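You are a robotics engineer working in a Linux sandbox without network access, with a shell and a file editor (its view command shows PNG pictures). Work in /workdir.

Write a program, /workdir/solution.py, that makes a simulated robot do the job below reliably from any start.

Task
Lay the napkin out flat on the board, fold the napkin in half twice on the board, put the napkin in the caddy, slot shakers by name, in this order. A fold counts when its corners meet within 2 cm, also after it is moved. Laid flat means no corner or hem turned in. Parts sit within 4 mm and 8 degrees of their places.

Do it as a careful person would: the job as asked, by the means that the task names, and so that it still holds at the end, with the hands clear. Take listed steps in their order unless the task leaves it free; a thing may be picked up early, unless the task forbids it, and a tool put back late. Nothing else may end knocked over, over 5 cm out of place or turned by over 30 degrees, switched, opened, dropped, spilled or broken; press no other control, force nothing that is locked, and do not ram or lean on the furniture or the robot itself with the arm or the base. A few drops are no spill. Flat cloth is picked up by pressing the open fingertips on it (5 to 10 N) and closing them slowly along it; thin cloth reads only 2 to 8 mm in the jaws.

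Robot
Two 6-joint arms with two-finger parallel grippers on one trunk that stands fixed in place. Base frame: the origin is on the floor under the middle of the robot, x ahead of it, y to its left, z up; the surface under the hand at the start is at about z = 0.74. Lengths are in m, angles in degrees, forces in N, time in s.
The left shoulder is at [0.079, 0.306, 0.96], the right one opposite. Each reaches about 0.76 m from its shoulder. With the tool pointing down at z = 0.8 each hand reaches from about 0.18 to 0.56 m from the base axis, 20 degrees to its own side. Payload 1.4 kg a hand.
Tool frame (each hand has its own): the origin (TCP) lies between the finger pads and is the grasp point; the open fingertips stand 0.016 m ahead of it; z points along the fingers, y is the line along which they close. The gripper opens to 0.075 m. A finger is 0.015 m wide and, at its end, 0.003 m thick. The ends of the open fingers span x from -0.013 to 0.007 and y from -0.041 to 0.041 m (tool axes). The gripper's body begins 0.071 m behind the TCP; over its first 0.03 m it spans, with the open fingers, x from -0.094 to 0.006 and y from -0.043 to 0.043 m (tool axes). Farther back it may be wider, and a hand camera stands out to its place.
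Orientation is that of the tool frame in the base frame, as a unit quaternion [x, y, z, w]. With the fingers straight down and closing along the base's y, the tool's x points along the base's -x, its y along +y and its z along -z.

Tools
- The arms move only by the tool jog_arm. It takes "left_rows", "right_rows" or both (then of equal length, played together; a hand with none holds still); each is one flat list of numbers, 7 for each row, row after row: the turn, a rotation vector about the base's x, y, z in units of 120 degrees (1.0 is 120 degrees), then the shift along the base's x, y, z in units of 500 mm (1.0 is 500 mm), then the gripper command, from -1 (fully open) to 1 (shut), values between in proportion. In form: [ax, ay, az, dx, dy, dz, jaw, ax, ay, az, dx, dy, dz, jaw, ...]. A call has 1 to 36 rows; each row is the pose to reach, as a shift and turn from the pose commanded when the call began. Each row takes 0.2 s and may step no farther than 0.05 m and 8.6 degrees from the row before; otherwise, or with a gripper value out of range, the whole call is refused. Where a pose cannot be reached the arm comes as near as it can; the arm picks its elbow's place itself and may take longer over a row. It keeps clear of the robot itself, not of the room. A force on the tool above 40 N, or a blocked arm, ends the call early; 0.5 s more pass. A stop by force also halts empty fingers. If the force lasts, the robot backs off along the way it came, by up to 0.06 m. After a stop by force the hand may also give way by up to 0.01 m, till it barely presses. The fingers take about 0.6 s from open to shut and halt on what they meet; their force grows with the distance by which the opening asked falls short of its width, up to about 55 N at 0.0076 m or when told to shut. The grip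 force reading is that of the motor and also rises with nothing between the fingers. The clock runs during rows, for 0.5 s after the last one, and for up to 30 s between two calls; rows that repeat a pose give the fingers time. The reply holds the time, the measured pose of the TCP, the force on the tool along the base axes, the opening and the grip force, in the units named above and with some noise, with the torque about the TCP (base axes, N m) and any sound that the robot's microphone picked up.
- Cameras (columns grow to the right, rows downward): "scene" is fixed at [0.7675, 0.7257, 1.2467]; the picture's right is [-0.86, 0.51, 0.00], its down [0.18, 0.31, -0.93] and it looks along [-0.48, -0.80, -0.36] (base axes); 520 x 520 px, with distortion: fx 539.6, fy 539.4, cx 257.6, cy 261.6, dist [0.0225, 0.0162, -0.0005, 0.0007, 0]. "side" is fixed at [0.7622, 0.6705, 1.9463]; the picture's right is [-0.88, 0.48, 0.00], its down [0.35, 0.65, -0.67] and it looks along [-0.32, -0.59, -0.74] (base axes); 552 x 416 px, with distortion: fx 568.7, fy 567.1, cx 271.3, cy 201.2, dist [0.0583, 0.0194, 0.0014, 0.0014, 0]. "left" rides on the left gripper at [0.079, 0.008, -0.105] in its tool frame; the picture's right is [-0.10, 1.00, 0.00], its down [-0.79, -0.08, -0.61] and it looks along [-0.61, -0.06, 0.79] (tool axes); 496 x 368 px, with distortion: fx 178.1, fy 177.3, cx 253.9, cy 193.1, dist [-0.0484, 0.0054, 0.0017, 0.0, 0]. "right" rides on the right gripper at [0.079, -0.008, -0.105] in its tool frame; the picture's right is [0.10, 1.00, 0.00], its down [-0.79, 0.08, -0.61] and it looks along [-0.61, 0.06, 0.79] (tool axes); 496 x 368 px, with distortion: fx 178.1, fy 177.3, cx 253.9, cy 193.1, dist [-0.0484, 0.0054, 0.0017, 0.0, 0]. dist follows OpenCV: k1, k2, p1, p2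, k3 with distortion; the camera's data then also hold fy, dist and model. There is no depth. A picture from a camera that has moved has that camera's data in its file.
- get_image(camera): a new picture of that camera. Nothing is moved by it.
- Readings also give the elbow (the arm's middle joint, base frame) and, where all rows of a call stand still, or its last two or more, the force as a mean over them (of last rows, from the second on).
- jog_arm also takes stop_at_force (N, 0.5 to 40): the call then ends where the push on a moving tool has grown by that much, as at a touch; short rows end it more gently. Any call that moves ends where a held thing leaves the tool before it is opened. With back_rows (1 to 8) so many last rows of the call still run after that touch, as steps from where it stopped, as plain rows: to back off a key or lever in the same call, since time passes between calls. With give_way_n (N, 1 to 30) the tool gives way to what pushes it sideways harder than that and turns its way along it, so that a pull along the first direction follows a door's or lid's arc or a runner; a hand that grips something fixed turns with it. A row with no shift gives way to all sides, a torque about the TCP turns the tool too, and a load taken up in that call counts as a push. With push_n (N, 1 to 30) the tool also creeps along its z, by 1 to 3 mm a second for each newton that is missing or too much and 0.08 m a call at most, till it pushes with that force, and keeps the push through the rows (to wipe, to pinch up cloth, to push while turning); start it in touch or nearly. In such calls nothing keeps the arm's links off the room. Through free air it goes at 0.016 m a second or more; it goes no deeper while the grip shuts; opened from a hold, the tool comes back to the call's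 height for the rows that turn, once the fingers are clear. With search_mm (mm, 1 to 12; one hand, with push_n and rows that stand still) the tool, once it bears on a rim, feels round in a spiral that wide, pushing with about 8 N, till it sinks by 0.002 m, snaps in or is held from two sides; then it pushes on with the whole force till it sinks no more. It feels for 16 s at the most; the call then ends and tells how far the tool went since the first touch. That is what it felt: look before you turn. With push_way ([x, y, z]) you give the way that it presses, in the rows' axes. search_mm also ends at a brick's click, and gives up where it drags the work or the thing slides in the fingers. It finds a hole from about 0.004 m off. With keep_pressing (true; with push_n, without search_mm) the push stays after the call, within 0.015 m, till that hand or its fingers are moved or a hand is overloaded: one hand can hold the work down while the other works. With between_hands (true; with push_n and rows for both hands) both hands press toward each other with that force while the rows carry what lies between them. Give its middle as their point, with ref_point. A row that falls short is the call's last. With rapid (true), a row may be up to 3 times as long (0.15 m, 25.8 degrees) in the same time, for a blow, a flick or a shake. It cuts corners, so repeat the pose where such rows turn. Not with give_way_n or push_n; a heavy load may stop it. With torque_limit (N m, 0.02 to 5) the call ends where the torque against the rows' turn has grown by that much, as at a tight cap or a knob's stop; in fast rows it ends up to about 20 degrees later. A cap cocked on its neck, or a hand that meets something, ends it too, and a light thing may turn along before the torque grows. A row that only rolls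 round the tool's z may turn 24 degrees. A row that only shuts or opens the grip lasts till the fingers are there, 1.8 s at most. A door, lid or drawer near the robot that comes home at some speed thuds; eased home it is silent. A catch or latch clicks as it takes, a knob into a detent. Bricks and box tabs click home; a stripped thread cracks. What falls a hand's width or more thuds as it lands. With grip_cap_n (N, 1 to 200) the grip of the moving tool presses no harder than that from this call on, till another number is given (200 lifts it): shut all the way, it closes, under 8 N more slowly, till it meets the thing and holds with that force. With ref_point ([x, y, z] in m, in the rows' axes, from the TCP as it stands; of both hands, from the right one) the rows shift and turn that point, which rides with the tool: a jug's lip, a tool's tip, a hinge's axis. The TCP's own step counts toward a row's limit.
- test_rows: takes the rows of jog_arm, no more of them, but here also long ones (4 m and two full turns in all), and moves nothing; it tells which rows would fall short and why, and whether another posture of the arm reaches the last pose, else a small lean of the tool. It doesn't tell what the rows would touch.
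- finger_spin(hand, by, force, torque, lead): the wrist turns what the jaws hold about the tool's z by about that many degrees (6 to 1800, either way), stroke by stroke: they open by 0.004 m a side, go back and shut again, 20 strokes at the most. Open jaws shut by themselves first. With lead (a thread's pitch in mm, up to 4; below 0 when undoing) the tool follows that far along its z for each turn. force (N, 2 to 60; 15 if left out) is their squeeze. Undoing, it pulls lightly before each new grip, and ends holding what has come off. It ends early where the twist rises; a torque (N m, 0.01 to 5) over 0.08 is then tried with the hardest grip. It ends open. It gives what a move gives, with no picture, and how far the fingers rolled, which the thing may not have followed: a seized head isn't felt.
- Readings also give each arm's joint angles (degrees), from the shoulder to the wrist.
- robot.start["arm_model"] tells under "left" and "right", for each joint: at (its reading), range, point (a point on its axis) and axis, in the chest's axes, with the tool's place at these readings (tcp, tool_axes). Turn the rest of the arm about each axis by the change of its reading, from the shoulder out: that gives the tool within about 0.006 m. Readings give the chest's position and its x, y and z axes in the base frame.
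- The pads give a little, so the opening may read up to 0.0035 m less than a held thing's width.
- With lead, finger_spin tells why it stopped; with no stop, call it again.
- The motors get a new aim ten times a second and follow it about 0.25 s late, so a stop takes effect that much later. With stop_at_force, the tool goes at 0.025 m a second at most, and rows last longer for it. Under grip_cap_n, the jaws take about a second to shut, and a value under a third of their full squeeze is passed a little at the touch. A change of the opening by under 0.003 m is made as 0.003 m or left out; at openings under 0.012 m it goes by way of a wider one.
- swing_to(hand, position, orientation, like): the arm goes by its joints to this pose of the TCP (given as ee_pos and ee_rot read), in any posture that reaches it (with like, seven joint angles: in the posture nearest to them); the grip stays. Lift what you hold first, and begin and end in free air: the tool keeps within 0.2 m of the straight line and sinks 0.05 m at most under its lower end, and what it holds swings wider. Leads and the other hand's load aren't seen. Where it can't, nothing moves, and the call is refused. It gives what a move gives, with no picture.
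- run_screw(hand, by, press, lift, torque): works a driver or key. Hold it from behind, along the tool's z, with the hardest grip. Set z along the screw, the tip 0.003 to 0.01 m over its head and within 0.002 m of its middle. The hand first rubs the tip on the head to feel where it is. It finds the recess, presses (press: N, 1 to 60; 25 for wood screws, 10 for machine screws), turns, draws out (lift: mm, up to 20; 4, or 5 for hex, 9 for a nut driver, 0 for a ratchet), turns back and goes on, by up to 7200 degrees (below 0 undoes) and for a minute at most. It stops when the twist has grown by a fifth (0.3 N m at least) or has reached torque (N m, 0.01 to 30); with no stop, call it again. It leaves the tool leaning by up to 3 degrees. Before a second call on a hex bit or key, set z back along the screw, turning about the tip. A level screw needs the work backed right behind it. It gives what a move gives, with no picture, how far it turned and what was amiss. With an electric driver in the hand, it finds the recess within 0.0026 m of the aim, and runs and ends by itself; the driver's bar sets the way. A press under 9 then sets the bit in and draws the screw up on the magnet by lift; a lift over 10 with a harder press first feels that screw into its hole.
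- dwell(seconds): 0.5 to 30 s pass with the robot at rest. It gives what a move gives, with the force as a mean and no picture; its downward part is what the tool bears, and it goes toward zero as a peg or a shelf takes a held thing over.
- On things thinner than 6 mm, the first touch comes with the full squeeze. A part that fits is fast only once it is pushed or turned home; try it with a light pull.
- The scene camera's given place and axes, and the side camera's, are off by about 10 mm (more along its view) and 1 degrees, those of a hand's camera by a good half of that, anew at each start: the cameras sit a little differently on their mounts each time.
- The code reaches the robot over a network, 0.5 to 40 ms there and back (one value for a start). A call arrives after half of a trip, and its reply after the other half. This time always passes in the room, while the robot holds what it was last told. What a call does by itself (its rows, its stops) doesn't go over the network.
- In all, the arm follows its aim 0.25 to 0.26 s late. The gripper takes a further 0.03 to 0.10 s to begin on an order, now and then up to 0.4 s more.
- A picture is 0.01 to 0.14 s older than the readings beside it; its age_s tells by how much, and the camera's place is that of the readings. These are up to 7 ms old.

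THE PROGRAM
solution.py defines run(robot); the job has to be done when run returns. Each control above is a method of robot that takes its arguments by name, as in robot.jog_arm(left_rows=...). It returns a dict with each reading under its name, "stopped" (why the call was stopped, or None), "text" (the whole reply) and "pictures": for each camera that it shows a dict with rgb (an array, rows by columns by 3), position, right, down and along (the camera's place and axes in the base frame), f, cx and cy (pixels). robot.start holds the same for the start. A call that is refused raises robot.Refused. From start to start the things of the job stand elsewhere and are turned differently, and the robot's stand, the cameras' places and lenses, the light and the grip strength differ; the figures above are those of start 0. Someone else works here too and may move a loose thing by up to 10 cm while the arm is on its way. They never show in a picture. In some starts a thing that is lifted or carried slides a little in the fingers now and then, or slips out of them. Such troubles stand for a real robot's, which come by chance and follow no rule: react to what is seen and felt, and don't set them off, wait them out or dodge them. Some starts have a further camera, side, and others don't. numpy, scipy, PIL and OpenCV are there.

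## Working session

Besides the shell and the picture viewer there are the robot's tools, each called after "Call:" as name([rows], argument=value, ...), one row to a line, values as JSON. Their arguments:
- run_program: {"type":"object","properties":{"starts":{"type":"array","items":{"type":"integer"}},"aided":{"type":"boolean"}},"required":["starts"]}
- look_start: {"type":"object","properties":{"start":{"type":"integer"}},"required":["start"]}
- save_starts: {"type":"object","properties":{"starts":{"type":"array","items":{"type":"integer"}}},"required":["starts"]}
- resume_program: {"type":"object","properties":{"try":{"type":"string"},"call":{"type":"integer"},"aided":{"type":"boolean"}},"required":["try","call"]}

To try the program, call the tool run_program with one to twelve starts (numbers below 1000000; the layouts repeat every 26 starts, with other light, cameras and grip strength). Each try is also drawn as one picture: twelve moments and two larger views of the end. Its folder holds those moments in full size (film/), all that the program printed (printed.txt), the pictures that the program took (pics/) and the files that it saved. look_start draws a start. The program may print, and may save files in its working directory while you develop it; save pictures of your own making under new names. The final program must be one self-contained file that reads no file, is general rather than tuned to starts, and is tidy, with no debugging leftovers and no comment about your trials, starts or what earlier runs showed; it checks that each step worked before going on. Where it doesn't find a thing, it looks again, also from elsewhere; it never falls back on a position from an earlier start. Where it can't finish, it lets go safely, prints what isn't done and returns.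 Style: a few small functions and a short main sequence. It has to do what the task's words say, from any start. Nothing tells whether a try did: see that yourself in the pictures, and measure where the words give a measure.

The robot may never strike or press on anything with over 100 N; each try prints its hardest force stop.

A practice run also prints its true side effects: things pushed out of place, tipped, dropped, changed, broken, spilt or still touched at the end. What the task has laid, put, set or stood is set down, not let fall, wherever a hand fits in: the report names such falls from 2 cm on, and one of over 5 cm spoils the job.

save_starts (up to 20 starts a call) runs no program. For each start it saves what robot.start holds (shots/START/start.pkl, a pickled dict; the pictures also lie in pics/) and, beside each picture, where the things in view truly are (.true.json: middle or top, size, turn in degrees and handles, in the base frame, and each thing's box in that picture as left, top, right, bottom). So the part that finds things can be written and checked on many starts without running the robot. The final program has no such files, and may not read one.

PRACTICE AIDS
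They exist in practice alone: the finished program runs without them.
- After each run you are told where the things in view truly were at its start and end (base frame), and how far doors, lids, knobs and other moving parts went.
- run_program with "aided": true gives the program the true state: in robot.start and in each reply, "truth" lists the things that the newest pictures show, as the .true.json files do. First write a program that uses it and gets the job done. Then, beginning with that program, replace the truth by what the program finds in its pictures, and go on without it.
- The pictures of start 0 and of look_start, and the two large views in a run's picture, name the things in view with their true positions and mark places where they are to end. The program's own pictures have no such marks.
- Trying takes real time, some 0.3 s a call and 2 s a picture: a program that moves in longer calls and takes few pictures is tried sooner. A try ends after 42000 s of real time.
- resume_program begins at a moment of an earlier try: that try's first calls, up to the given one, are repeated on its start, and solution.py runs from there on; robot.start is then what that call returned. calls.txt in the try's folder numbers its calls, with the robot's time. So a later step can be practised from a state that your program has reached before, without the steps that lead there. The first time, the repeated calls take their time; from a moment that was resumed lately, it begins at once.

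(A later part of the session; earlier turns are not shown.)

Call:
run_program(starts=[2758,2784,2810,2836,2862,2197,2223,2170,2196,2035,2061,2087], aided=true)

```text
start 2758: the program ran to its end; ended at 312 s after 239 calls; force stops 0; side effects: none; picture: runs/110_start2758/film.png
truly, at the start (base frame, m): napkin middle [0.481, 0.127, 0.775], its own corners [[0.637, 0.095, 0.763], [0.554, 0.27, 0.763], [0.365, 0.101, 0.765], [0.424, -0.023, 0.763]], 45% lying open; board top [0.515, 0.082, 0.762], turned -90.0 degrees; caddy top [0.453, -0.27, 0.746], turned -90.0 degrees; cheese shaker middle [0.625, 0.342, 0.788], turned 95.0 degrees; chili shaker middle [0.319, 0.401, 0.778], turned -155.0 degrees; basil shaker middle [0.598, 0.429, 0.788], turned 10.0 degrees; garlic shaker middle [0.419, 0.372, 0.788], turned -5.0 degrees; fennel shaker middle [0.486, 0.45, 0.788], turned 114.0 degrees; board middle [0.515, 0.082, 0.751], turned -90.0 degrees; caddy middle [0.489, -0.27, 0.755], turned -90.0 degrees; shaker stand middle [0.518, 0.405, 0.753], turned -88.0 degrees
truly, at the end (base frame, m): napkin middle [0.62, 0.038, 0.77], its own corners [[0.645, 0.023, 0.791], [0.543, 0.162, 0.763], [0.54, 0.155, 0.765], [0.623, 0.02, 0.775]], 32% lying open; board top [0.515, 0.082, 0.762], turned -90.0 degrees; caddy top [0.453, -0.27, 0.746], turned -90.0 degrees; cheese shaker middle [0.625, 0.342, 0.788], turned 95.0 degrees; chili shaker middle [0.319, 0.401, 0.778], turned -155.0 degrees; basil shaker middle [0.598, 0.429, 0.788], turned 10.0 degrees; garlic shaker middle [0.419, 0.372, 0.788], turned -5.0 degrees; fennel shaker middle [0.486, 0.45, 0.788], turned 114.0 degrees; board middle [0.515, 0.082, 0.751], turned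 -90.0 degrees; shaker stand middle [0.518, 0.405, 0.753], turned -88.0 degrees; caddy middle [0.489, -0.27, 0.755], turned -90.0 degrees

start 2784: the program ran to its end; ended at 263 s after 191 calls; force stops 0; side effects: none; picture: runs/110_start2784/film.png
truly, at the start (base frame, m): napkin middle [0.481, 0.127, 0.775], its own corners [[0.637, 0.094, 0.763], [0.554, 0.27, 0.763], [0.365, 0.101, 0.765], [0.424, -0.023, 0.763]], 45% lying open; board top [0.515, 0.082, 0.762], turned -90.0 degrees; caddy top [0.453, -0.27, 0.746], turned -90.0 degrees; cheese shaker middle [0.625, 0.341, 0.788], turned 95.0 degrees; chili shaker middle [0.319, 0.401, 0.778], turned -155.0 degrees; basil shaker middle [0.598, 0.429, 0.788], turned 10.0 degrees; garlic shaker middle [0.419, 0.372, 0.788], turned -5.0 degrees; fennel shaker middle [0.486, 0.45, 0.788], turned 114.0 degrees; board middle [0.515, 0.082, 0.751], turned -90.0 degrees; shaker stand middle [0.518, 0.405, 0.753], turned -88.0 degrees; caddy middle [0.489, -0.27, 0.755], turned -90.0 degrees
truly, at the end (base frame, m): napkin middle [0.504, 0.039, 0.768], its own corners [[0.373, 0.056, 0.78], [0.521, 0.176, 0.763], [0.525, 0.174, 0.769], [0.393, 0.075, 0.768]], 41% lying open; board top [0.515, 0.082, 0.762], turned -90.0 degrees; caddy top [0.453, -0.27, 0.746], turned -90.0 degrees; cheese shaker middle [0.625, 0.341, 0.788], turned 95.0 degrees; chili shaker middle [0.319, 0.401, 0.778], turned -155.0 degrees; basil shaker middle [0.598, 0.429, 0.788], turned 10.0 degrees; garlic shaker middle [0.419, 0.372, 0.788], turned -5.0 degrees; fennel shaker middle [0.486, 0.45, 0.788], turned 114.0 degrees; board middle [0.515, 0.082, 0.751], turned -90.0 degrees; shaker stand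 middle [0.518, 0.405, 0.753], turned -88.0 degrees; caddy middle [0.489, -0.27, 0.755], turned -90.0 degrees

start 2810: the program ran to its end; ended at 316 s after 242 calls; force stops 0; side effects: none; picture: runs/110_start2810/film.png
truly, at the start (base frame, m): napkin middle [0.481, 0.127, 0.775], its own corners [[0.637, 0.094, 0.763], [0.554, 0.27, 0.763], [0.365, 0.101, 0.765], [0.424, -0.023, 0.763]], 45% lying open; board top [0.515, 0.082, 0.762], turned -90.0 degrees; caddy top [0.453, -0.27, 0.746], turned -90.0 degrees; cheese shaker middle [0.625, 0.341, 0.788], turned 95.0 degrees; chili shaker middle [0.319, 0.401, 0.778], turned -155.0 degrees; basil shaker middle [0.598, 0.429, 0.788], turned 10.0 degrees; garlic shaker middle [0.419, 0.372, 0.788], turned -5.0 degrees; fennel shaker middle [0.486, 0.45, 0.788], turned 114.0 degrees; board middle [0.515, 0.082, 0.751], turned -90.0 degrees; shaker stand middle [0.518, 0.405, 0.753], turned -88.0 degrees; caddy middle [0.489, -0.27, 0.755], turned -90.0 degrees
truly, at the end (base frame, m): napkin middle [0.527, 0.12, 0.769], its own corners [[0.433, -0.003, 0.763], [0.438, 0.216, 0.763], [0.466, 0.267, 0.763], [0.582, 0.085, 0.777]], 39% lying open; board top [0.515, 0.082, 0.762], turned -90.0 degrees; caddy top [0.453, -0.27, 0.746], turned -90.0 degrees; cheese shaker middle [0.625, 0.341, 0.788], turned 95.0 degrees; chili shaker middle [0.319, 0.401, 0.778], turned -155.0 degrees; basil shaker middle [0.598, 0.429, 0.788], turned 10.0 degrees; garlic shaker middle [0.419, 0.372, 0.788], turned -5.0 degrees; fennel shaker middle [0.486, 0.45, 0.788], turned 114.0 degrees; shaker stand middle [0.518, 0.405, 0.753], turned -88.0 degrees; board middle [0.515, 0.082, 0.751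], turned -90.0 degrees; caddy middle [0.489, -0.27, 0.755], turned -90.0 degrees

start 2836: the program ran to its end; ended at 273 s after 191 calls; force stops 0; side effects: none; picture: runs/110_start2836/film.png
truly, at the start (base frame, m): napkin middle [0.481, 0.127, 0.775], its own corners [[0.637, 0.094, 0.763], [0.554, 0.27, 0.763], [0.365, 0.101, 0.765], [0.424, -0.023, 0.763]], 45% lying open; board top [0.515, 0.082, 0.762], turned -90.0 degrees; caddy top [0.453, -0.27, 0.746], turned -90.0 degrees; cheese shaker middle [0.625, 0.341, 0.788], turned 95.0 degrees; chili shaker middle [0.319, 0.401, 0.778], turned -155.0 degrees; basil shaker middle [0.598, 0.429, 0.788], turned 10.0 degrees; garlic shaker middle [0.419, 0.372, 0.788], turned -5.0 degrees; fennel shaker middle [0.486, 0.45, 0.788], turned 114.0 degrees; board middle [0.515, 0.082, 0.751], turned -90.0 degrees; shaker stand middle [0.518, 0.405, 0.753], turned -88.0 degrees; caddy middle [0.489, -0.27, 0.755], turned -90.0 degrees
truly, at the end (base frame, m): napkin middle [0.468, 0.076, 0.765], its own corners [[0.384, -0.081, 0.763], [0.405, 0.222, 0.763], [0.405, 0.23, 0.763], [0.363, -0.051, 0.765]], 52% lying open; board top [0.515, 0.082, 0.762], turned -90.0 degrees; caddy top [0.453, -0.27, 0.746], turned -90.0 degrees; cheese shaker middle [0.625, 0.341, 0.788], turned 95.0 degrees; chili shaker middle [0.319, 0.401, 0.778], turned -155.0 degrees; basil shaker middle [0.598, 0.429, 0.788], turned 10.0 degrees; garlic shaker middle [0.419, 0.372, 0.788], turned -5.0 degrees; fennel shaker middle [0.486, 0.45, 0.788], turned 114.0 degrees; board middle [0.515, 0.082, 0.751], turned -90.0 degrees; shaker stand middle [0.518, 0.405, 0.753], turned -88.0 degrees; caddy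 middle [0.489, -0.27, 0.755], turned -90.0 degrees

start 2862: the program ran to its end; ended at 300 s after 221 calls; force stops 0; side effects: none; picture: runs/110_start2862/film.png
truly, at the start (base frame, m): napkin middle [0.481, 0.127, 0.775], its own corners [[0.637, 0.094, 0.763], [0.554, 0.27, 0.763], [0.365, 0.101, 0.765], [0.424, -0.023, 0.763]], 45% lying open; board top [0.515, 0.082, 0.762], turned -90.0 degrees; caddy top [0.453, -0.27, 0.746], turned -90.0 degrees; cheese shaker middle [0.625, 0.341, 0.788], turned 95.0 degrees; chili shaker middle [0.319, 0.401, 0.778], turned -155.0 degrees; basil shaker middle [0.598, 0.429, 0.788], turned 10.0 degrees; garlic shaker middle [0.419, 0.372, 0.788], turned -5.0 degrees; fennel shaker middle [0.486, 0.45, 0.788], turned 114.0 degrees; board middle [0.515, 0.082, 0.751], turned -90.0 degrees; caddy middle [0.489, -0.27, 0.755], turned -90.0 degrees; shaker stand middle [0.518, 0.405, 0.753], turned -88.0 degrees
truly, at the end (base frame, m): napkin middle [0.517, -0.02, 0.772], its own corners [[0.43, 0.05, 0.764], [0.423, 0.087, 0.763], [0.43, -0.013, 0.763], [0.563, 0.023, 0.77]], 27% lying open; board top [0.515, 0.082, 0.762], turned -90.0 degrees; caddy top [0.453, -0.27, 0.746], turned -90.0 degrees; cheese shaker middle [0.625, 0.341, 0.788], turned 95.0 degrees; chili shaker middle [0.319, 0.401, 0.778], turned -155.0 degrees; basil shaker middle [0.598, 0.429, 0.788], turned 10.0 degrees; garlic shaker middle [0.419, 0.372, 0.788], turned -5.0 degrees; fennel shaker middle [0.486, 0.45, 0.788], turned 114.0 degrees; board middle [0.515, 0.082, 0.751], turned -90.0 degrees; shaker stand middle [0.518, 0.405, 0.753], turned -88.0 degrees; caddy middle [0.489, -0.27, 0.755],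 turned -90.0 degrees

start 2197: the program ran to its end; ended at 310 s after 241 calls; force stops 0; side effects: none; picture: runs/110_start2197/film.png
truly, at the start (base frame, m): napkin middle [0.485, -0.249, 0.775], its own corners [[0.631, -0.287, 0.775], [0.559, -0.107, 0.763], [0.364, -0.266, 0.763], [0.414, -0.395, 0.763]], 45% lying open; board top [0.44, -0.26, 0.762], turned -90.0 degrees; caddy top [0.403, -0.62, 0.746], turned -90.0 degrees; cheese shaker middle [0.613, 0.032, 0.778], turned -3.0 degrees; chili shaker middle [0.294, 0.038, 0.788], turned -175.0 degrees; basil shaker middle [0.501, 0.108, 0.788], turned -110.0 degrees; garlic shaker middle [0.396, 0.016, 0.788], turned -109.0 degrees; fennel shaker middle [0.419, 0.124, 0.788], turned -2.0 degrees; board middle [0.44, -0.26, 0.751], turned -90.0 degrees; shaker stand middle [0.421, 0.095, 0.753], turned -81.0 degrees; caddy middle [0.439, -0.62, 0.755], turned -90.0 degrees
truly, at the end (base frame, m): napkin middle [0.417, -0.626, 0.751], its own corners [[0.354, -0.54, 0.752], [0.398, -0.504, 0.747], [0.44, -0.517, 0.747], [0.361, -0.56, 0.755]], 30% lying open; board top [0.44, -0.26, 0.762], turned -90.0 degrees; caddy top [0.403, -0.62, 0.746], turned -90.0 degrees; cheese shaker middle [0.613, 0.032, 0.778], turned -3.0 degrees; chili shaker middle [0.294, 0.038, 0.788], turned -175.0 degrees; basil shaker middle [0.501, 0.108, 0.788], turned -110.0 degrees; garlic shaker middle [0.396, 0.016, 0.788], turned -109.0 degrees; fennel shaker middle [0.419, 0.124, 0.788], turned -2.0 degrees; caddy middle [0.439, -0.62, 0.755], turned -90.0 degrees; board middle [0.44, -0.26, 0.751], turned -90.0 degrees

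start 2223: the program ran to its end; ended at 282 s after 219 calls; force stops 0; side effects: none; picture: runs/110_start2223/film.png
truly, at the start (base frame, m): napkin middle [0.485, -0.249, 0.775], its own corners [[0.631, -0.287, 0.775], [0.559, -0.107, 0.763], [0.364, -0.266, 0.763], [0.414, -0.395, 0.763]], 45% lying open; board top [0.44, -0.26, 0.762], turned -90.0 degrees; caddy top [0.403, -0.62, 0.746], turned -90.0 degrees; cheese shaker middle [0.613, 0.032, 0.778], turned -3.0 degrees; chili shaker middle [0.294, 0.038, 0.788], turned -175.0 degrees; basil shaker middle [0.501, 0.108, 0.788], turned -110.0 degrees; garlic shaker middle [0.396, 0.016, 0.788], turned -109.0 degrees; fennel shaker middle [0.419, 0.124, 0.788], turned -2.0 degrees; board middle [0.44, -0.26, 0.751], turned -90.0 degrees; shaker stand middle [0.421, 0.095, 0.753], turned -81.0 degrees
truly, at the end (base frame, m): napkin middle [0.553, -0.217, 0.769], its own corners [[0.619, -0.243, 0.765], [0.496, -0.154, 0.763], [0.479, -0.143, 0.763], [0.644, -0.214, 0.753]], 26% lying open; board top [0.44, -0.26, 0.762], turned -90.0 degrees; caddy top [0.403, -0.62, 0.746], turned -90.0 degrees; cheese shaker middle [0.613, 0.032, 0.778], turned -3.0 degrees; chili shaker middle [0.294, 0.038, 0.788], turned -175.0 degrees; basil shaker middle [0.505, 0.114, 0.788], turned -98.0 degrees; garlic shaker middle [0.396, 0.016, 0.788], turned -109.0 degrees; fennel shaker middle [0.419, 0.124, 0.788], turned -2.0 degrees; board middle [0.44, -0.26, 0.751], turned -90.0 degrees; shaker stand middle [0.421, 0.095, 0.753], turned -81.0 degrees

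start 2170: the program ran to its end; ended at 316 s after 241 calls; force stops 0; side effects: none; picture: runs/110_start2170/film.png
truly, at the start (base frame, m): napkin middle [0.54, -0.223, 0.775], its own corners [[0.684, -0.269, 0.776], [0.621, -0.086, 0.763], [0.422, -0.236, 0.763], [0.463, -0.364, 0.763]], 44% lying open; board top [0.509, -0.205, 0.762], turned -90.0 degrees; caddy top [0.453, -0.57, 0.746], turned -90.0 degrees; cheese shaker middle [0.634, 0.085, 0.788], turned 60.0 degrees; chili shaker middle [0.331, 0.137, 0.778], turned -65.0 degrees; basil shaker middle [0.643, 0.159, 0.788], turned -4.0 degrees; garlic shaker middle [0.459, 0.07, 0.788], turned 27.0 degrees; fennel shaker middle [0.48, 0.173, 0.788], turned 136.0 degrees; board middle [0.509, -0.205, 0.751], turned -90.0 degrees; caddy middle [0.489, -0.57, 0.755], turned -90.0 degrees; shaker stand middle [0.537, 0.142, 0.753], turned -86.0 degrees
truly, at the end (base frame, m): napkin middle [0.48, -0.573, 0.755], its own corners [[0.399, -0.485, 0.753], [0.479, -0.471, 0.749], [0.478, -0.458, 0.747], [0.432, -0.493, 0.756]], 26% lying open; board top [0.509, -0.205, 0.762], turned -90.0 degrees; caddy top [0.453, -0.57, 0.746], turned -90.0 degrees; cheese shaker middle [0.634, 0.085, 0.788], turned 60.0 degrees; chili shaker middle [0.331, 0.137, 0.778], turned -65.0 degrees; basil shaker middle [0.643, 0.159, 0.788], turned -4.0 degrees; garlic shaker middle [0.459, 0.07, 0.788], turned 27.0 degrees; fennel shaker middle [0.48, 0.173, 0.788], turned 136.0 degrees; caddy middle [0.489, -0.57, 0.755], turned -90.0 degrees; board middle [0.509, -0.205, 0.751], turned -90.0 degrees

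start 2196: the program ran to its end; ended at 347 s after 257 calls; force stops 0; side effects: none; picture: runs/110_start2196/film.png
truly, at the start (base frame, m): napkin middle [0.54, -0.223, 0.775], its own corners [[0.684, -0.269, 0.776], [0.621, -0.086, 0.763], [0.422, -0.236, 0.763], [0.463, -0.364, 0.763]], 44% lying open; board top [0.509, -0.205, 0.762], turned -90.0 degrees; caddy top [0.453, -0.57, 0.746], turned -90.0 degrees; cheese shaker middle [0.634, 0.085, 0.788], turned 60.0 degrees; chili shaker middle [0.331, 0.137, 0.778], turned -65.0 degrees; basil shaker middle [0.643, 0.159, 0.788], turned -4.0 degrees; garlic shaker middle [0.459, 0.07, 0.788], turned 27.0 degrees; fennel shaker middle [0.48, 0.173, 0.788], turned 136.0 degrees; board middle [0.509, -0.205, 0.751], turned -90.0 degrees; shaker stand middle [0.537, 0.142, 0.753], turned -86.0 degrees; caddy middle [0.489, -0.57, 0.755], turned -90.0 degrees
truly, at the end (base frame, m): napkin middle [0.629, -0.173, 0.771], its own corners [[0.632, -0.108, 0.777], [0.553, -0.061, 0.763], [0.563, -0.062, 0.763], [0.648, -0.126, 0.773]], 25% lying open; board top [0.509, -0.205, 0.762], turned -90.0 degrees; caddy top [0.453, -0.57, 0.746], turned -90.0 degrees; cheese shaker middle [0.634, 0.085, 0.788], turned 60.0 degrees; chili shaker middle [0.331, 0.137, 0.778], turned -65.0 degrees; basil shaker middle [0.643, 0.159, 0.788], turned -4.0 degrees; garlic shaker middle [0.459, 0.07, 0.788], turned 27.0 degrees; fennel shaker middle [0.48, 0.173, 0.788], turned 136.0 degrees; board middle [0.509, -0.205, 0.751], turned -90.0 degrees; shaker stand middle [0.537, 0.142, 0.753], turned -86.0 degrees

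start 2035: the program ran to its end; ended at 261 s after 195 calls; force stops 0; side effects: none; picture: runs/110_start2035/film.png
truly, at the start (base frame, m): napkin middle [0.411, 0.032, 0.775], its own corners [[0.547, -0.046, 0.777], [0.526, 0.146, 0.763], [0.293, 0.043, 0.763], [0.308, -0.086, 0.763]], 43% lying open; board top [0.409, -0.005, 0.762], turned -90.0 degrees; caddy top [0.353, -0.37, 0.746], turned -90.0 degrees; cheese shaker middle [0.482, 0.283, 0.788], turned 172.0 degrees; chili shaker middle [0.281, 0.364, 0.788], turned -1.0 degrees; basil shaker middle [0.501, 0.371, 0.788], turned 93.0 degrees; garlic shaker middle [0.351, 0.264, 0.788], turned 51.0 degrees; fennel shaker middle [0.422, 0.321, 0.788], turned 15.0 degrees; board middle [0.409, -0.005, 0.751], turned -90.0 degrees; shaker stand middle [0.411, 0.341, 0.753], turned -86.0 degrees; caddy middle [0.389, -0.37, 0.755], turned -90.0 degrees
truly, at the end (base frame, m): napkin middle [0.468, 0.003, 0.768], its own corners [[0.446, 0.048, 0.765], [0.4, 0.113, 0.763], [0.39, 0.11, 0.771], [0.534, 0.091, 0.764]], 31% lying open; board top [0.409, -0.005, 0.762], turned -90.0 degrees; caddy top [0.353, -0.37, 0.746], turned -90.0 degrees; cheese shaker middle [0.482, 0.283, 0.788], turned 172.0 degrees; chili shaker middle [0.281, 0.364, 0.788], turned -1.0 degrees; basil shaker middle [0.501, 0.371, 0.788], turned 93.0 degrees; garlic shaker middle [0.351, 0.264, 0.788], turned 51.0 degrees; fennel shaker middle [0.422, 0.321, 0.788], turned 15.0 degrees; board middle [0.409, -0.005, 0.751], turned -90.0 degrees; shaker stand middle [0.411, 0.341, 0.753], turned -86.0 degrees; caddy middle [0.389, -0.37, 0.755], turned -90.0 degrees

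start 2061: the program ran to its end; ended at 277 s after 205 calls; force stops 0; side effects: none; picture: runs/110_start2061/film.png
truly, at the start (base frame, m): napkin middle [0.411, 0.031, 0.775], its own corners [[0.547, -0.047, 0.777], [0.526, 0.146, 0.763], [0.293, 0.042, 0.763], [0.308, -0.086, 0.763]], 43% lying open; board top [0.409, -0.005, 0.762], turned -90.0 degrees; caddy top [0.353, -0.37, 0.746], turned -90.0 degrees; cheese shaker middle [0.482, 0.283, 0.788], turned 172.0 degrees; chili shaker middle [0.281, 0.364, 0.788], turned -1.0 degrees; basil shaker middle [0.501, 0.37, 0.788], turned 93.0 degrees; garlic shaker middle [0.351, 0.264, 0.788], turned 51.0 degrees; fennel shaker middle [0.422, 0.32, 0.788], turned 15.0 degrees; board middle [0.409, -0.005, 0.751], turned -90.0 degrees; shaker stand middle [0.411, 0.341, 0.753], turned -86.0 degrees; caddy middle [0.389, -0.37, 0.755], turned -90.0 degrees
truly, at the end (base frame, m): napkin middle [0.401, -0.047, 0.77], its own corners [[0.305, -0.001, 0.763], [0.332, 0.057, 0.763], [0.322, 0.014, 0.763], [0.453, -0.122, 0.781]], 27% lying open; board top [0.409, -0.005, 0.762], turned -90.0 degrees; caddy top [0.353, -0.37, 0.746], turned -90.0 degrees; cheese shaker middle [0.482, 0.283, 0.788], turned 172.0 degrees; chili shaker middle [0.281, 0.364, 0.788], turned -1.0 degrees; basil shaker middle [0.501, 0.37, 0.788], turned 93.0 degrees; garlic shaker middle [0.351, 0.264, 0.788], turned 51.0 degrees; fennel shaker middle [0.422, 0.32, 0.788], turned 15.0 degrees; board middle [0.409, -0.005, 0.751], turned -90.0 degrees; caddy middle [0.389, -0.37, 0.755], turned -90.0 degrees; shaker stand middle [0.411, 0.341, 0.753], turned -86.0 degrees

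start 2087: the program ran to its end; ended at 276 s after 197 calls; force stops 0; side effects: none; picture: runs/110_start2087/film.png
truly, at the start (base frame, m): napkin middle [0.411, 0.032, 0.775], its own corners [[0.547, -0.046, 0.777], [0.526, 0.146, 0.763], [0.293, 0.043, 0.763], [0.308, -0.086, 0.763]], 43% lying open; board top [0.409, -0.005, 0.762], turned -90.0 degrees; caddy top [0.353, -0.37, 0.746], turned -90.0 degrees; cheese shaker middle [0.482, 0.283, 0.788], turned 172.0 degrees; chili shaker middle [0.281, 0.364, 0.788], turned -1.0 degrees; basil shaker middle [0.501, 0.371, 0.788], turned 93.0 degrees; garlic shaker middle [0.351, 0.264, 0.788], turned 51.0 degrees; fennel shaker middle [0.422, 0.321, 0.788], turned 15.0 degrees; board middle [0.409, -0.005, 0.751], turned -90.0 degrees; shaker stand middle [0.411, 0.341, 0.753], turned -86.0 degrees; caddy middle [0.389, -0.37, 0.755], turned -90.0 degrees
truly, at the end (base frame, m): napkin middle [0.59, 0.035, 0.766], its own corners [[0.523, 0.054, 0.77], [0.527, 0.11, 0.763], [0.515, 0.112, 0.764], [0.568, 0.039, 0.778]], 21% lying open; board top [0.409, -0.005, 0.762], turned -90.0 degrees; caddy top [0.353, -0.37, 0.746], turned -90.0 degrees; cheese shaker middle [0.482, 0.283, 0.788], turned 172.0 degrees; chili shaker middle [0.281, 0.364, 0.788], turned -1.0 degrees; basil shaker middle [0.501, 0.371, 0.788], turned 93.0 degrees; garlic shaker middle [0.351, 0.264, 0.788], turned 51.0 degrees; fennel shaker middle [0.422, 0.321, 0.788], turned 15.0 degrees; board middle [0.409, -0.005, 0.751], turned -90.0 degrees; caddy middle [0.389, -0.37, 0.755], turned -90.0 degrees; shaker stand middle [0.411, 0.341, 0.753], turned -86.0 degrees
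```

```bash
cd /workdir; ls; wc -l parts/*.py exp/p17.py exp/base.py exp/wrap.py; ls runs | tail -15
```

```text
__pycache__
build.sh
dev
exp
last.sh
parts
pics
runs
shots
show.py
solution.py
start0
tmp
  139 parts/10_geometry.py
  213 parts/20_view.py
   96 parts/30_world.py
  236 parts/40_rig.py
  103 parts/50_napkin_sight.py
  265 parts/60_cloth.py
  123 parts/70_shaker_sight.py
  176 parts/80_shakers.py
  163 exp/p17.py
   26 exp/base.py
   91 exp/wrap.py
 1631 total
109_start2680
109_start2706
109_start2732
110_start2035
110_start2061
110_start2087
110_start2170
110_start2196
110_start2197
110_start2223
110_start2758
110_start2784
110_start2810
110_start2836
110_start2862
```

```bash
cd /workdir; cat exp/p17.py
```

```text
def turned_about(T, point, angle):
    R = turn(np.radians(angle) * UP)
    return pose(point - R @ point, R) @ T
def swivel(rig, cloth, size, axis, angle, goal):
    """Presses two fingertips on the cloth, turns it by angle and slides its middle to goal."""
    middles, shares = [], np.linspace(0, 1, 4 + int(abs(angle) / 6))
    for t in shares:
        half = np.abs(turn(np.radians(axis + t * angle) * UP)[:2, :2]) @ size / 2
        m = onto_board(rig, cloth.middle + t * (goal - cloth.middle), half + 0.012); m[0] = max(m[0], 0.255 + half[0])
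        middles.append(m)
    def points(off): return [cloth.middle + off * direction(axis)] + [m + off * direction(axis + t * angle) for m, t in zip(middles, shares)]
    hand, off = min(((hand, off) for hand in HANDS for off in (0, -0.025, -0.05, 0.025)), key=lambda c: max(0.46, *(rig.distance(c[0], p) for p in points(c[1]))) + 0.2 * abs(c[1]))
    P = points(off); heading = rig.bearing(hand, P[len(P) // 2]) - angle / 2
    log("swivel", hand, off, round(angle), "far %.2f" % max(rig.distance(hand, p) for p in P))
    rig.openings[hand] = 0.055
    above = {hand: tool_pose(P[0] + 0.02 * UP, heading)}
    if rig.travel(above): return
    rig.settle(above, 0.002); level(rig, [hand])
    T, at = rig.tool(hand), rig.tip(hand)
    rig.go({hand: [shifted(turned_about(T, at, t * angle), p - P[0]) for p, t in zip(P[1:], shares)]}, 0.06, **pressing(5))
    rig.rise([hand], BOARD_Z + 0.04, 0.08)
def turn_strip(rig, strip):
    goal = onto_board(rig, np.array([0.42, 0, BOARD_Z]), np.array([0.185, 0.105]))
    axis = strip.axis % 180
    for _ in range(3):
        swivel(rig, strip, np.array([NAPKIN_SIDE, NAPKIN_SIDE / 2]), axis, -axis, goal)
        strip = see_napkin(rig); result(rig, "turned"); axis = wrap(strip.axis, 180); log("axis", round(axis))
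        if abs(axis) < 12 and all_on_board(rig, strip.corners[1:3], 0.014) and strip.corners[1:3, 0].min() > 0.24: break
    return strip
def grip_on(rig, hand, pinch, corner, hem):
    inset = (pinch.middle + pinch.drift * pinch.bite - corner) @ hem[:3, :3] * [1, 1, 0]
    R = hem[:3, :3].T @ rig.tool(hand)[:3, :3]
    return pose(inset - R @ TIP, R)
def on_outline(n, p): return n.outline[np.linalg.norm(n.outline - p, axis=1).argmin()]
def take_end(rig, strip, V):
    for attempt in range(2):
        corners = dict(left=strip.corners[1], right=strip.corners[2]); yaw = wrap(strip.axis, 180); R = turn(np.radians(yaw) * UP)
        if V.get("hem"):
            pinches = {hand: hem_pinch(on_outline(strip, corners[hand] - side_of(hand) * 0.02 * R[:, 1]), -R[:, 0], V["hem"], -90 * side_of(hand), 0.002) for hand in HANDS}
            for p in pinches.values(): p.tilt = 27
            ok = pick_up(rig, pinches, 0.014)
        else:
            pa = pleat(corners["left"], direction(yaw - 45), -45, *V.get("A", (0.02, 0.064)))
            pe = hem_pinch(corners["right"], -direction(yaw + 45), 0.032, -45, 0.002)
            pinches = dict(left=pa, right=pe)
            ok = pick_up(rig, dict(left=pa), 0.014) and 0.0018 <= rig.gap("left") < 0.005; probe("heldA")
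            if ok:
                rig.go(dict(left=leaned(tool_pose(at_height(pa.middle, BOARD_Z + 0.01), pa.heading), np.cross(direction(-100), UP) * np.radians(30))), 0.1)
                rig.openings["right"] = pe.bite; rig.travel(dict(right=shifted(pe.pose(rig, "right"), 0.07 * UP)))
                seen = napkin_on_board(rig, [rig.look("right")])
                E = seen.farthest(-direction(yaw + 45)) if seen else corners["right"]; log("E moved", ((E - corners["right"]) * 1000).round())
                if np.linalg.norm(E - corners["right"]) < 0.045:
                    corners["right"] = E; pe = pinches["right"] = hem_pinch(E, -direction(yaw + 45), 0.032, -45, 0.002)
                ok = pick_up(rig, dict(right=pe), 0.012)
        probe("heldE")
        if ok:
            hem = pose(hem_frame(corners)[:3, 3], R)
            return pinches, {hand: grip_on(rig, hand, pinch, corners[hand], hem) for hand, pinch in pinches.items()}, hem
        let_go(rig, pinches); TAG[0] = "strip"; strip = see_napkin(rig); result(rig, "again"); TAG[0] = "fold2"
    raise Unfinished("end not taken")
def open_corner(n, opened):
    yaw = opened + wrap(n.yaw + 45 - opened, 90)
    near = n.outline[np.linalg.norm(n.outline - n.farthest(direction(yaw)), axis=1) < 0.08]
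    normals = [direction(yaw + a) for a in (45, -45)]
    return at_height(sum((near @ v).max() * v for v in normals), BOARD_Z), normals
def hands_at(rig, grips, sep, frames, speed=0.1):
    stop = rig.go({hand: [f @ shifted(T, side_of(hand) * sep / 2 * LEFT) for f in frames] for hand, T in grips.items()}, speed)
    if stop: log("stop", stop)
def drape2(rig, pinches, grips, hem, V):
    sep = V.get("width", 0.162)
    place = pose(onto_board(rig, np.array([0.41, 0, BOARD_Z]), 0.145) - 0.055 * AHEAD)
    up = {hand: leaned(T, np.radians(-12) * LEFT) for hand, T in grips.items()}
    low, top = hem @ pose([0.03, 0, 0.15]), place @ pose([-0.09, 0, 0.335])
    hands_at(rig, up, sep - 0.004, [low, top]); probe("top2")
    for k in range(V.get("lands", 2)):
        if k: hands_at(rig, up, sep, [place @ pose([0.01, 0, 0.26]), top], 0.15)
        rig.grip({h: 0.0 for h in HANDS}, rows=2); C = truth_now(rig); hang = C[2] - C[1]
        hands_at(rig, up, sep, [place @ pose(p) for p in [(-0.065, 0, 0.3), (0.005, 0, 0.255), (0.07, 0, 0.195), (0.13, 0, 0.14)]], 0.12)
        C = truth_now(rig); log("LAND", ((C[2] - C[1]) * 1000).round().astype(int).tolist(), "hang", (hang * 1000).round().astype(int).tolist(), "sep", int(1000 * np.linalg.norm(rig.tip("left") - rig.tip("right"))))
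    hands_at(rig, grips, sep, [place @ pose([0.09, 0, 0.115])])
    for steps in ([(0.06, 0.095), (0.03, 0.07)], [(0.012, 0.035), (0, 0.014)]):
        seen = napkin_on_board(rig, [rig.look(hand) for hand in HANDS])
        hem = hem_frame(near_corners(seen))[:3, :3]; corner = open_corner(seen, 135)[0]
        frames = [pose(corner, hem) @ pose([x + 0.002, -(sep / 2 + 0.004), z]) for x, z in steps]
        hands_at(rig, grips, sep, frames, 0.06)
    rig.settle({hand: frames[-1] @ shifted(T, side_of(hand) * sep / 2 * LEFT) for hand, T in grips.items()}); probe("placed2")
    let_go(rig, pinches)
    return 135
def flip2(rig, pinches, grips, hem, V):
    d = V.get("hem", 0.02); R = 0.148 - d; sep = 0.156
    grips = {hand: shifted(T, -apply(T, TIP)[0] * AHEAD) for hand, T in grips.items()}
    def turned(t):
        return {hand: leaned(turned_about(T, apply(T, TIP), t * V.get("yaw", (0, 0))[hand == "right"]), np.radians(t * V.get("pitch", 0)) * LEFT) for hand, T in grips.items()}
    hands_at(rig, grips, sep, [hem @ pose([d + x, 0, z]) for x, z in ((0.005, 0.04), (0.02, 0.09), (0.03, R + 0.004), (0.045, R))], 0.08); probe("top2")
    z = V.get("z", 0.016); short = V.get("short", 0.008)
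    for angles in ((68, 52), (38, 24, np.degrees(np.arcsin(z / R)))):
        seen = napkin_on_board(rig, [rig.look(hand) for hand in HANDS])
        far = {hand: seen.farthest(direction(45 * side_of(hand))) for hand in HANDS}
        end = hem_frame(far); end = pose(open_corner(seen, 45)[0], end[:3, :3]) @ pose([0, -sep / 2, 0]); log("end", ((end - board_top(rig))[:2, 3] * 1000).round(), round(heading_of(end[:3, 0])))
        for a in angles:
            if R * np.sin(np.radians(a)) < z - 0.001: continue
            f = end @ pose([-d - short - R + R * np.cos(np.radians(a)), 0, R * np.sin(np.radians(a))])
            hands_at(rig, turned(min((90 - a) / 60, 1)), sep, [f], 0.08)
        probe("mid2" if angles[0] == 68 else "low2")
    snap2("low2", "left")
    way = end[:3, 0]; kind = V.get("brush", "loose"); drop = (z - V.get("zb", 0.011)) * UP
    opening, steps, speed = dict(loose=(0.013, [(0.03, 1), (0.08, 1)], 0.05), wide=(0.05, [(0.025, 0), (0.026, 1), (0.1, 1)], 0.05), run=(0.045, [(0.07, 1), (0.115, 1)], 0.09))[kind]
    if kind == "loose": rig.grip(dict.fromkeys(HANDS, opening), rows=1)
    rig.openings.update(dict.fromkeys(HANDS, opening))
    stop = rig.go({hand: [f @ shifted(T, [x, side_of(hand) * sep / 2, 0] - t * drop) for x, t in steps] for hand, T in turned(1).items()}, speed); probe("brushed"); log("brush stop", stop)
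    rig.go({hand: shifted(rig.tool(hand), 0.01 * way + 0.04 * UP) for hand in HANDS}, 0.1); rig.busy.clear()
    return 45
def close_up(rig, point, tag):
    hand = rig.nearer(point); v = rig.look_at(hand, point, 0.85, 0); u = v.project(point).astype(int)
    a = np.pad(np.clip(v.rgb, 0, 255).astype(np.uint8), ((90, 90), (90, 90), (0, 0)))[u[1]:u[1] + 180, u[0]:u[0] + 180]
    if a.size: cv2.imwrite("s%03d_%s.png" % (SPY[0].n, tag), cv2.resize(a, (440, 440), interpolation=cv2.INTER_CUBIC)[..., ::-1])
def sweep(rig, n, opened):
    corner, normals = open_corner(n, opened); hand = rig.nearer(corner); rig.openings[hand] = 0.0
    P = [corner + [x, -0.035, z] for x, z in ((-0.1, 0.03), (-0.09, 0.011), (0.0, 0.01), (0.04, 0.012))]
    rig.travel({hand: tool_pose(P[0], 0)}); rig.go({hand: [tool_pose(p, 0) for p in P[1:]]}, 0.07); rig.rise([hand], BOARD_Z + 0.05)
def iron(rig, n, opened, way, inset):
    corner, normals = open_corner(n, opened); out = unit(sum(normals)); hand = rig.nearer(corner)
    p = corner - inset * out; q = Pinch(p - 0.02 * direction(heading_of(out) + way), p + 0.02 * direction(heading_of(out) + way), rig.bearing(hand, p))
    rig.openings[hand] = 0.0; T = shifted(q.pose(rig, hand), 0.03 * UP)
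    rig.travel({hand: T}); rig.go({hand: shifted(T, -0.012 * UP)}); rig.settle({hand: shifted(T, -0.012 * UP)}); rig.grip({hand: 0.0}, rows=10, **pressing(4))
    rig.jog({hand: q.rows(np.r_[0, np.linspace(0.013, 0.05, 8), 0.05])}, **pressing(4)); rig.rise([hand], BOARD_Z + 0.05, 0.08)
def carry(rig, n, opened, V):
    hand = "right"; inside = compartment(rig)
    goal = onto_board(rig, np.array([0.36, inside[1, 3], BOARD_Z]), 0.105); goal[0] = max(goal[0], onto_board(rig, inside[:3, 3], 0.105)[0] - 0.03)
    swivel(rig, n, np.array([0.16, 0.16]), n.yaw, -n.yaw, goal); TAG[0] = "slid"; n = see_napkin(rig); result(rig, "slid")
    kind = V.get("carry", "side")
    if kind == "side": pinch = hem_pinch(n.side_middle(2), direction(n.yaw - 90), V.get("dc", 0.04), 0, 0.002)
    elif kind == "top": pinch = Pinch(n.side_middle(2) + 0.012 * direction(n.yaw + 90), n.side_middle(2) + 0.07 * direction(n.yaw + 90), 0)
    else:
        c = n.farthest(direction(opened + 180)); pinch = pleat(c, unit(n.middle - c), rig.bearing(hand, c), 0.022, 0.066)
    if pick_up(rig, {hand: pinch}, 0.022):
        probe("heldC"); T = rig.tool(hand); back = n.middle - pinch.middle - pinch.drift * pinch.bite
        end = inside[:3, 3] - back - 0.02 * LEFT; tip = rig.tip(hand); rim = apply(inside, [0, 0.1, 0])
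        P = [at_height(tip, 0.788), np.array([end[0], rim[1], 0.79]), np.array([end[0], rim[1] - 0.1, 0.785]), at_height(end, 0.762)]
        rig.go({hand: [shifted(T, p - tip) for p in P]}, 0.07); probe("carried")
    rig.jog({hand: pinch.rows(np.r_[0, np.linspace(0.013, 0.04, 4), 0.04])}); rig.rise([hand], CLEAR_Z, 0.1); rig.busy.clear()
    v = rig.look_at(hand, inside[:3, 3], 0.97, 0); note(rig, "caddy", [v], None, inside[:3, 3])

VARIANTS = {2758: dict(hem=0.027, brush="loose", carry="side"), 2784: dict(hem=0.027, brush="wide", carry="top"), 2810: dict(hem=0.027, brush="run", z=0.06, carry="pleat"),
            2836: dict(brush="loose", carry="side"), 2862: dict(drape=1, carry="top"), 2197: dict(drape=1, carry="side"),
            2223: dict(hem=0.022, brush="loose", pitch=20, carry="pleat"), 2170: dict(drape=1, hem=0.027, carry="pleat"), 2196: dict(brush="wide", yaw=(-40, -40), carry="top"),
            2035: dict(hem=0.027, brush="wide", z=0.035, carry="side"), 2061: dict(drape=1, hem=0.027, carry="side"), 2087: dict(brush="run", z=0.04, yaw=(-40, -40), carry="pleat")}
def experiment(robot):
    V = VARIANTS[START]; log("V", V); CAP[0] = 200
    PAR.update(dict(left=(0.006, 0.018, 0), right=(0.001, 0.004, 0)) if V.get("drape") else dict(left=(0.002, 0.016, 0), right=(-0.005, 0.005, 0)))
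    rig = Rig(robot); survey(rig); RIG[:] = [rig]
    n = lay_flat(rig); log("FLAT"); CAP[0] = 480
    while not fold_by_corners(rig, push_away(rig, n)): n = lay_flat(rig)
    TAG[0] = "strip"; n = see_napkin(rig); result(rig, "strip")
    TAG[0] = "turned"; n = turn_strip(rig, n)
    TAG[0] = "fold2"; opened = (drape2 if V.get("drape") else flip2)(rig, *take_end(rig, n, V), V)
    TAG[0] = "square"; n = see_napkin(rig); result(rig, "square"); close_up(rig, open_corner(n, opened)[0], "near1")
    C = truth_now(rig); TAG[0] = "fixed"
    if V.get("drape"): iron(rig, n, opened, 0, 0.032)
    elif C[[0, 3], 0].mean() < C[[1, 2], 0].mean() - 0.012: sweep(rig, n, opened)
    else: iron(rig, n, opened, 0, 0.032)
    n = see_napkin(rig); result(rig, "fixed"); close_up(rig, open_corner(n, opened)[0], "near2")
    if spread(truth("napkin", "own_corners")) < 70: carry(rig, n, opened, V); result(rig, "caddy")
```

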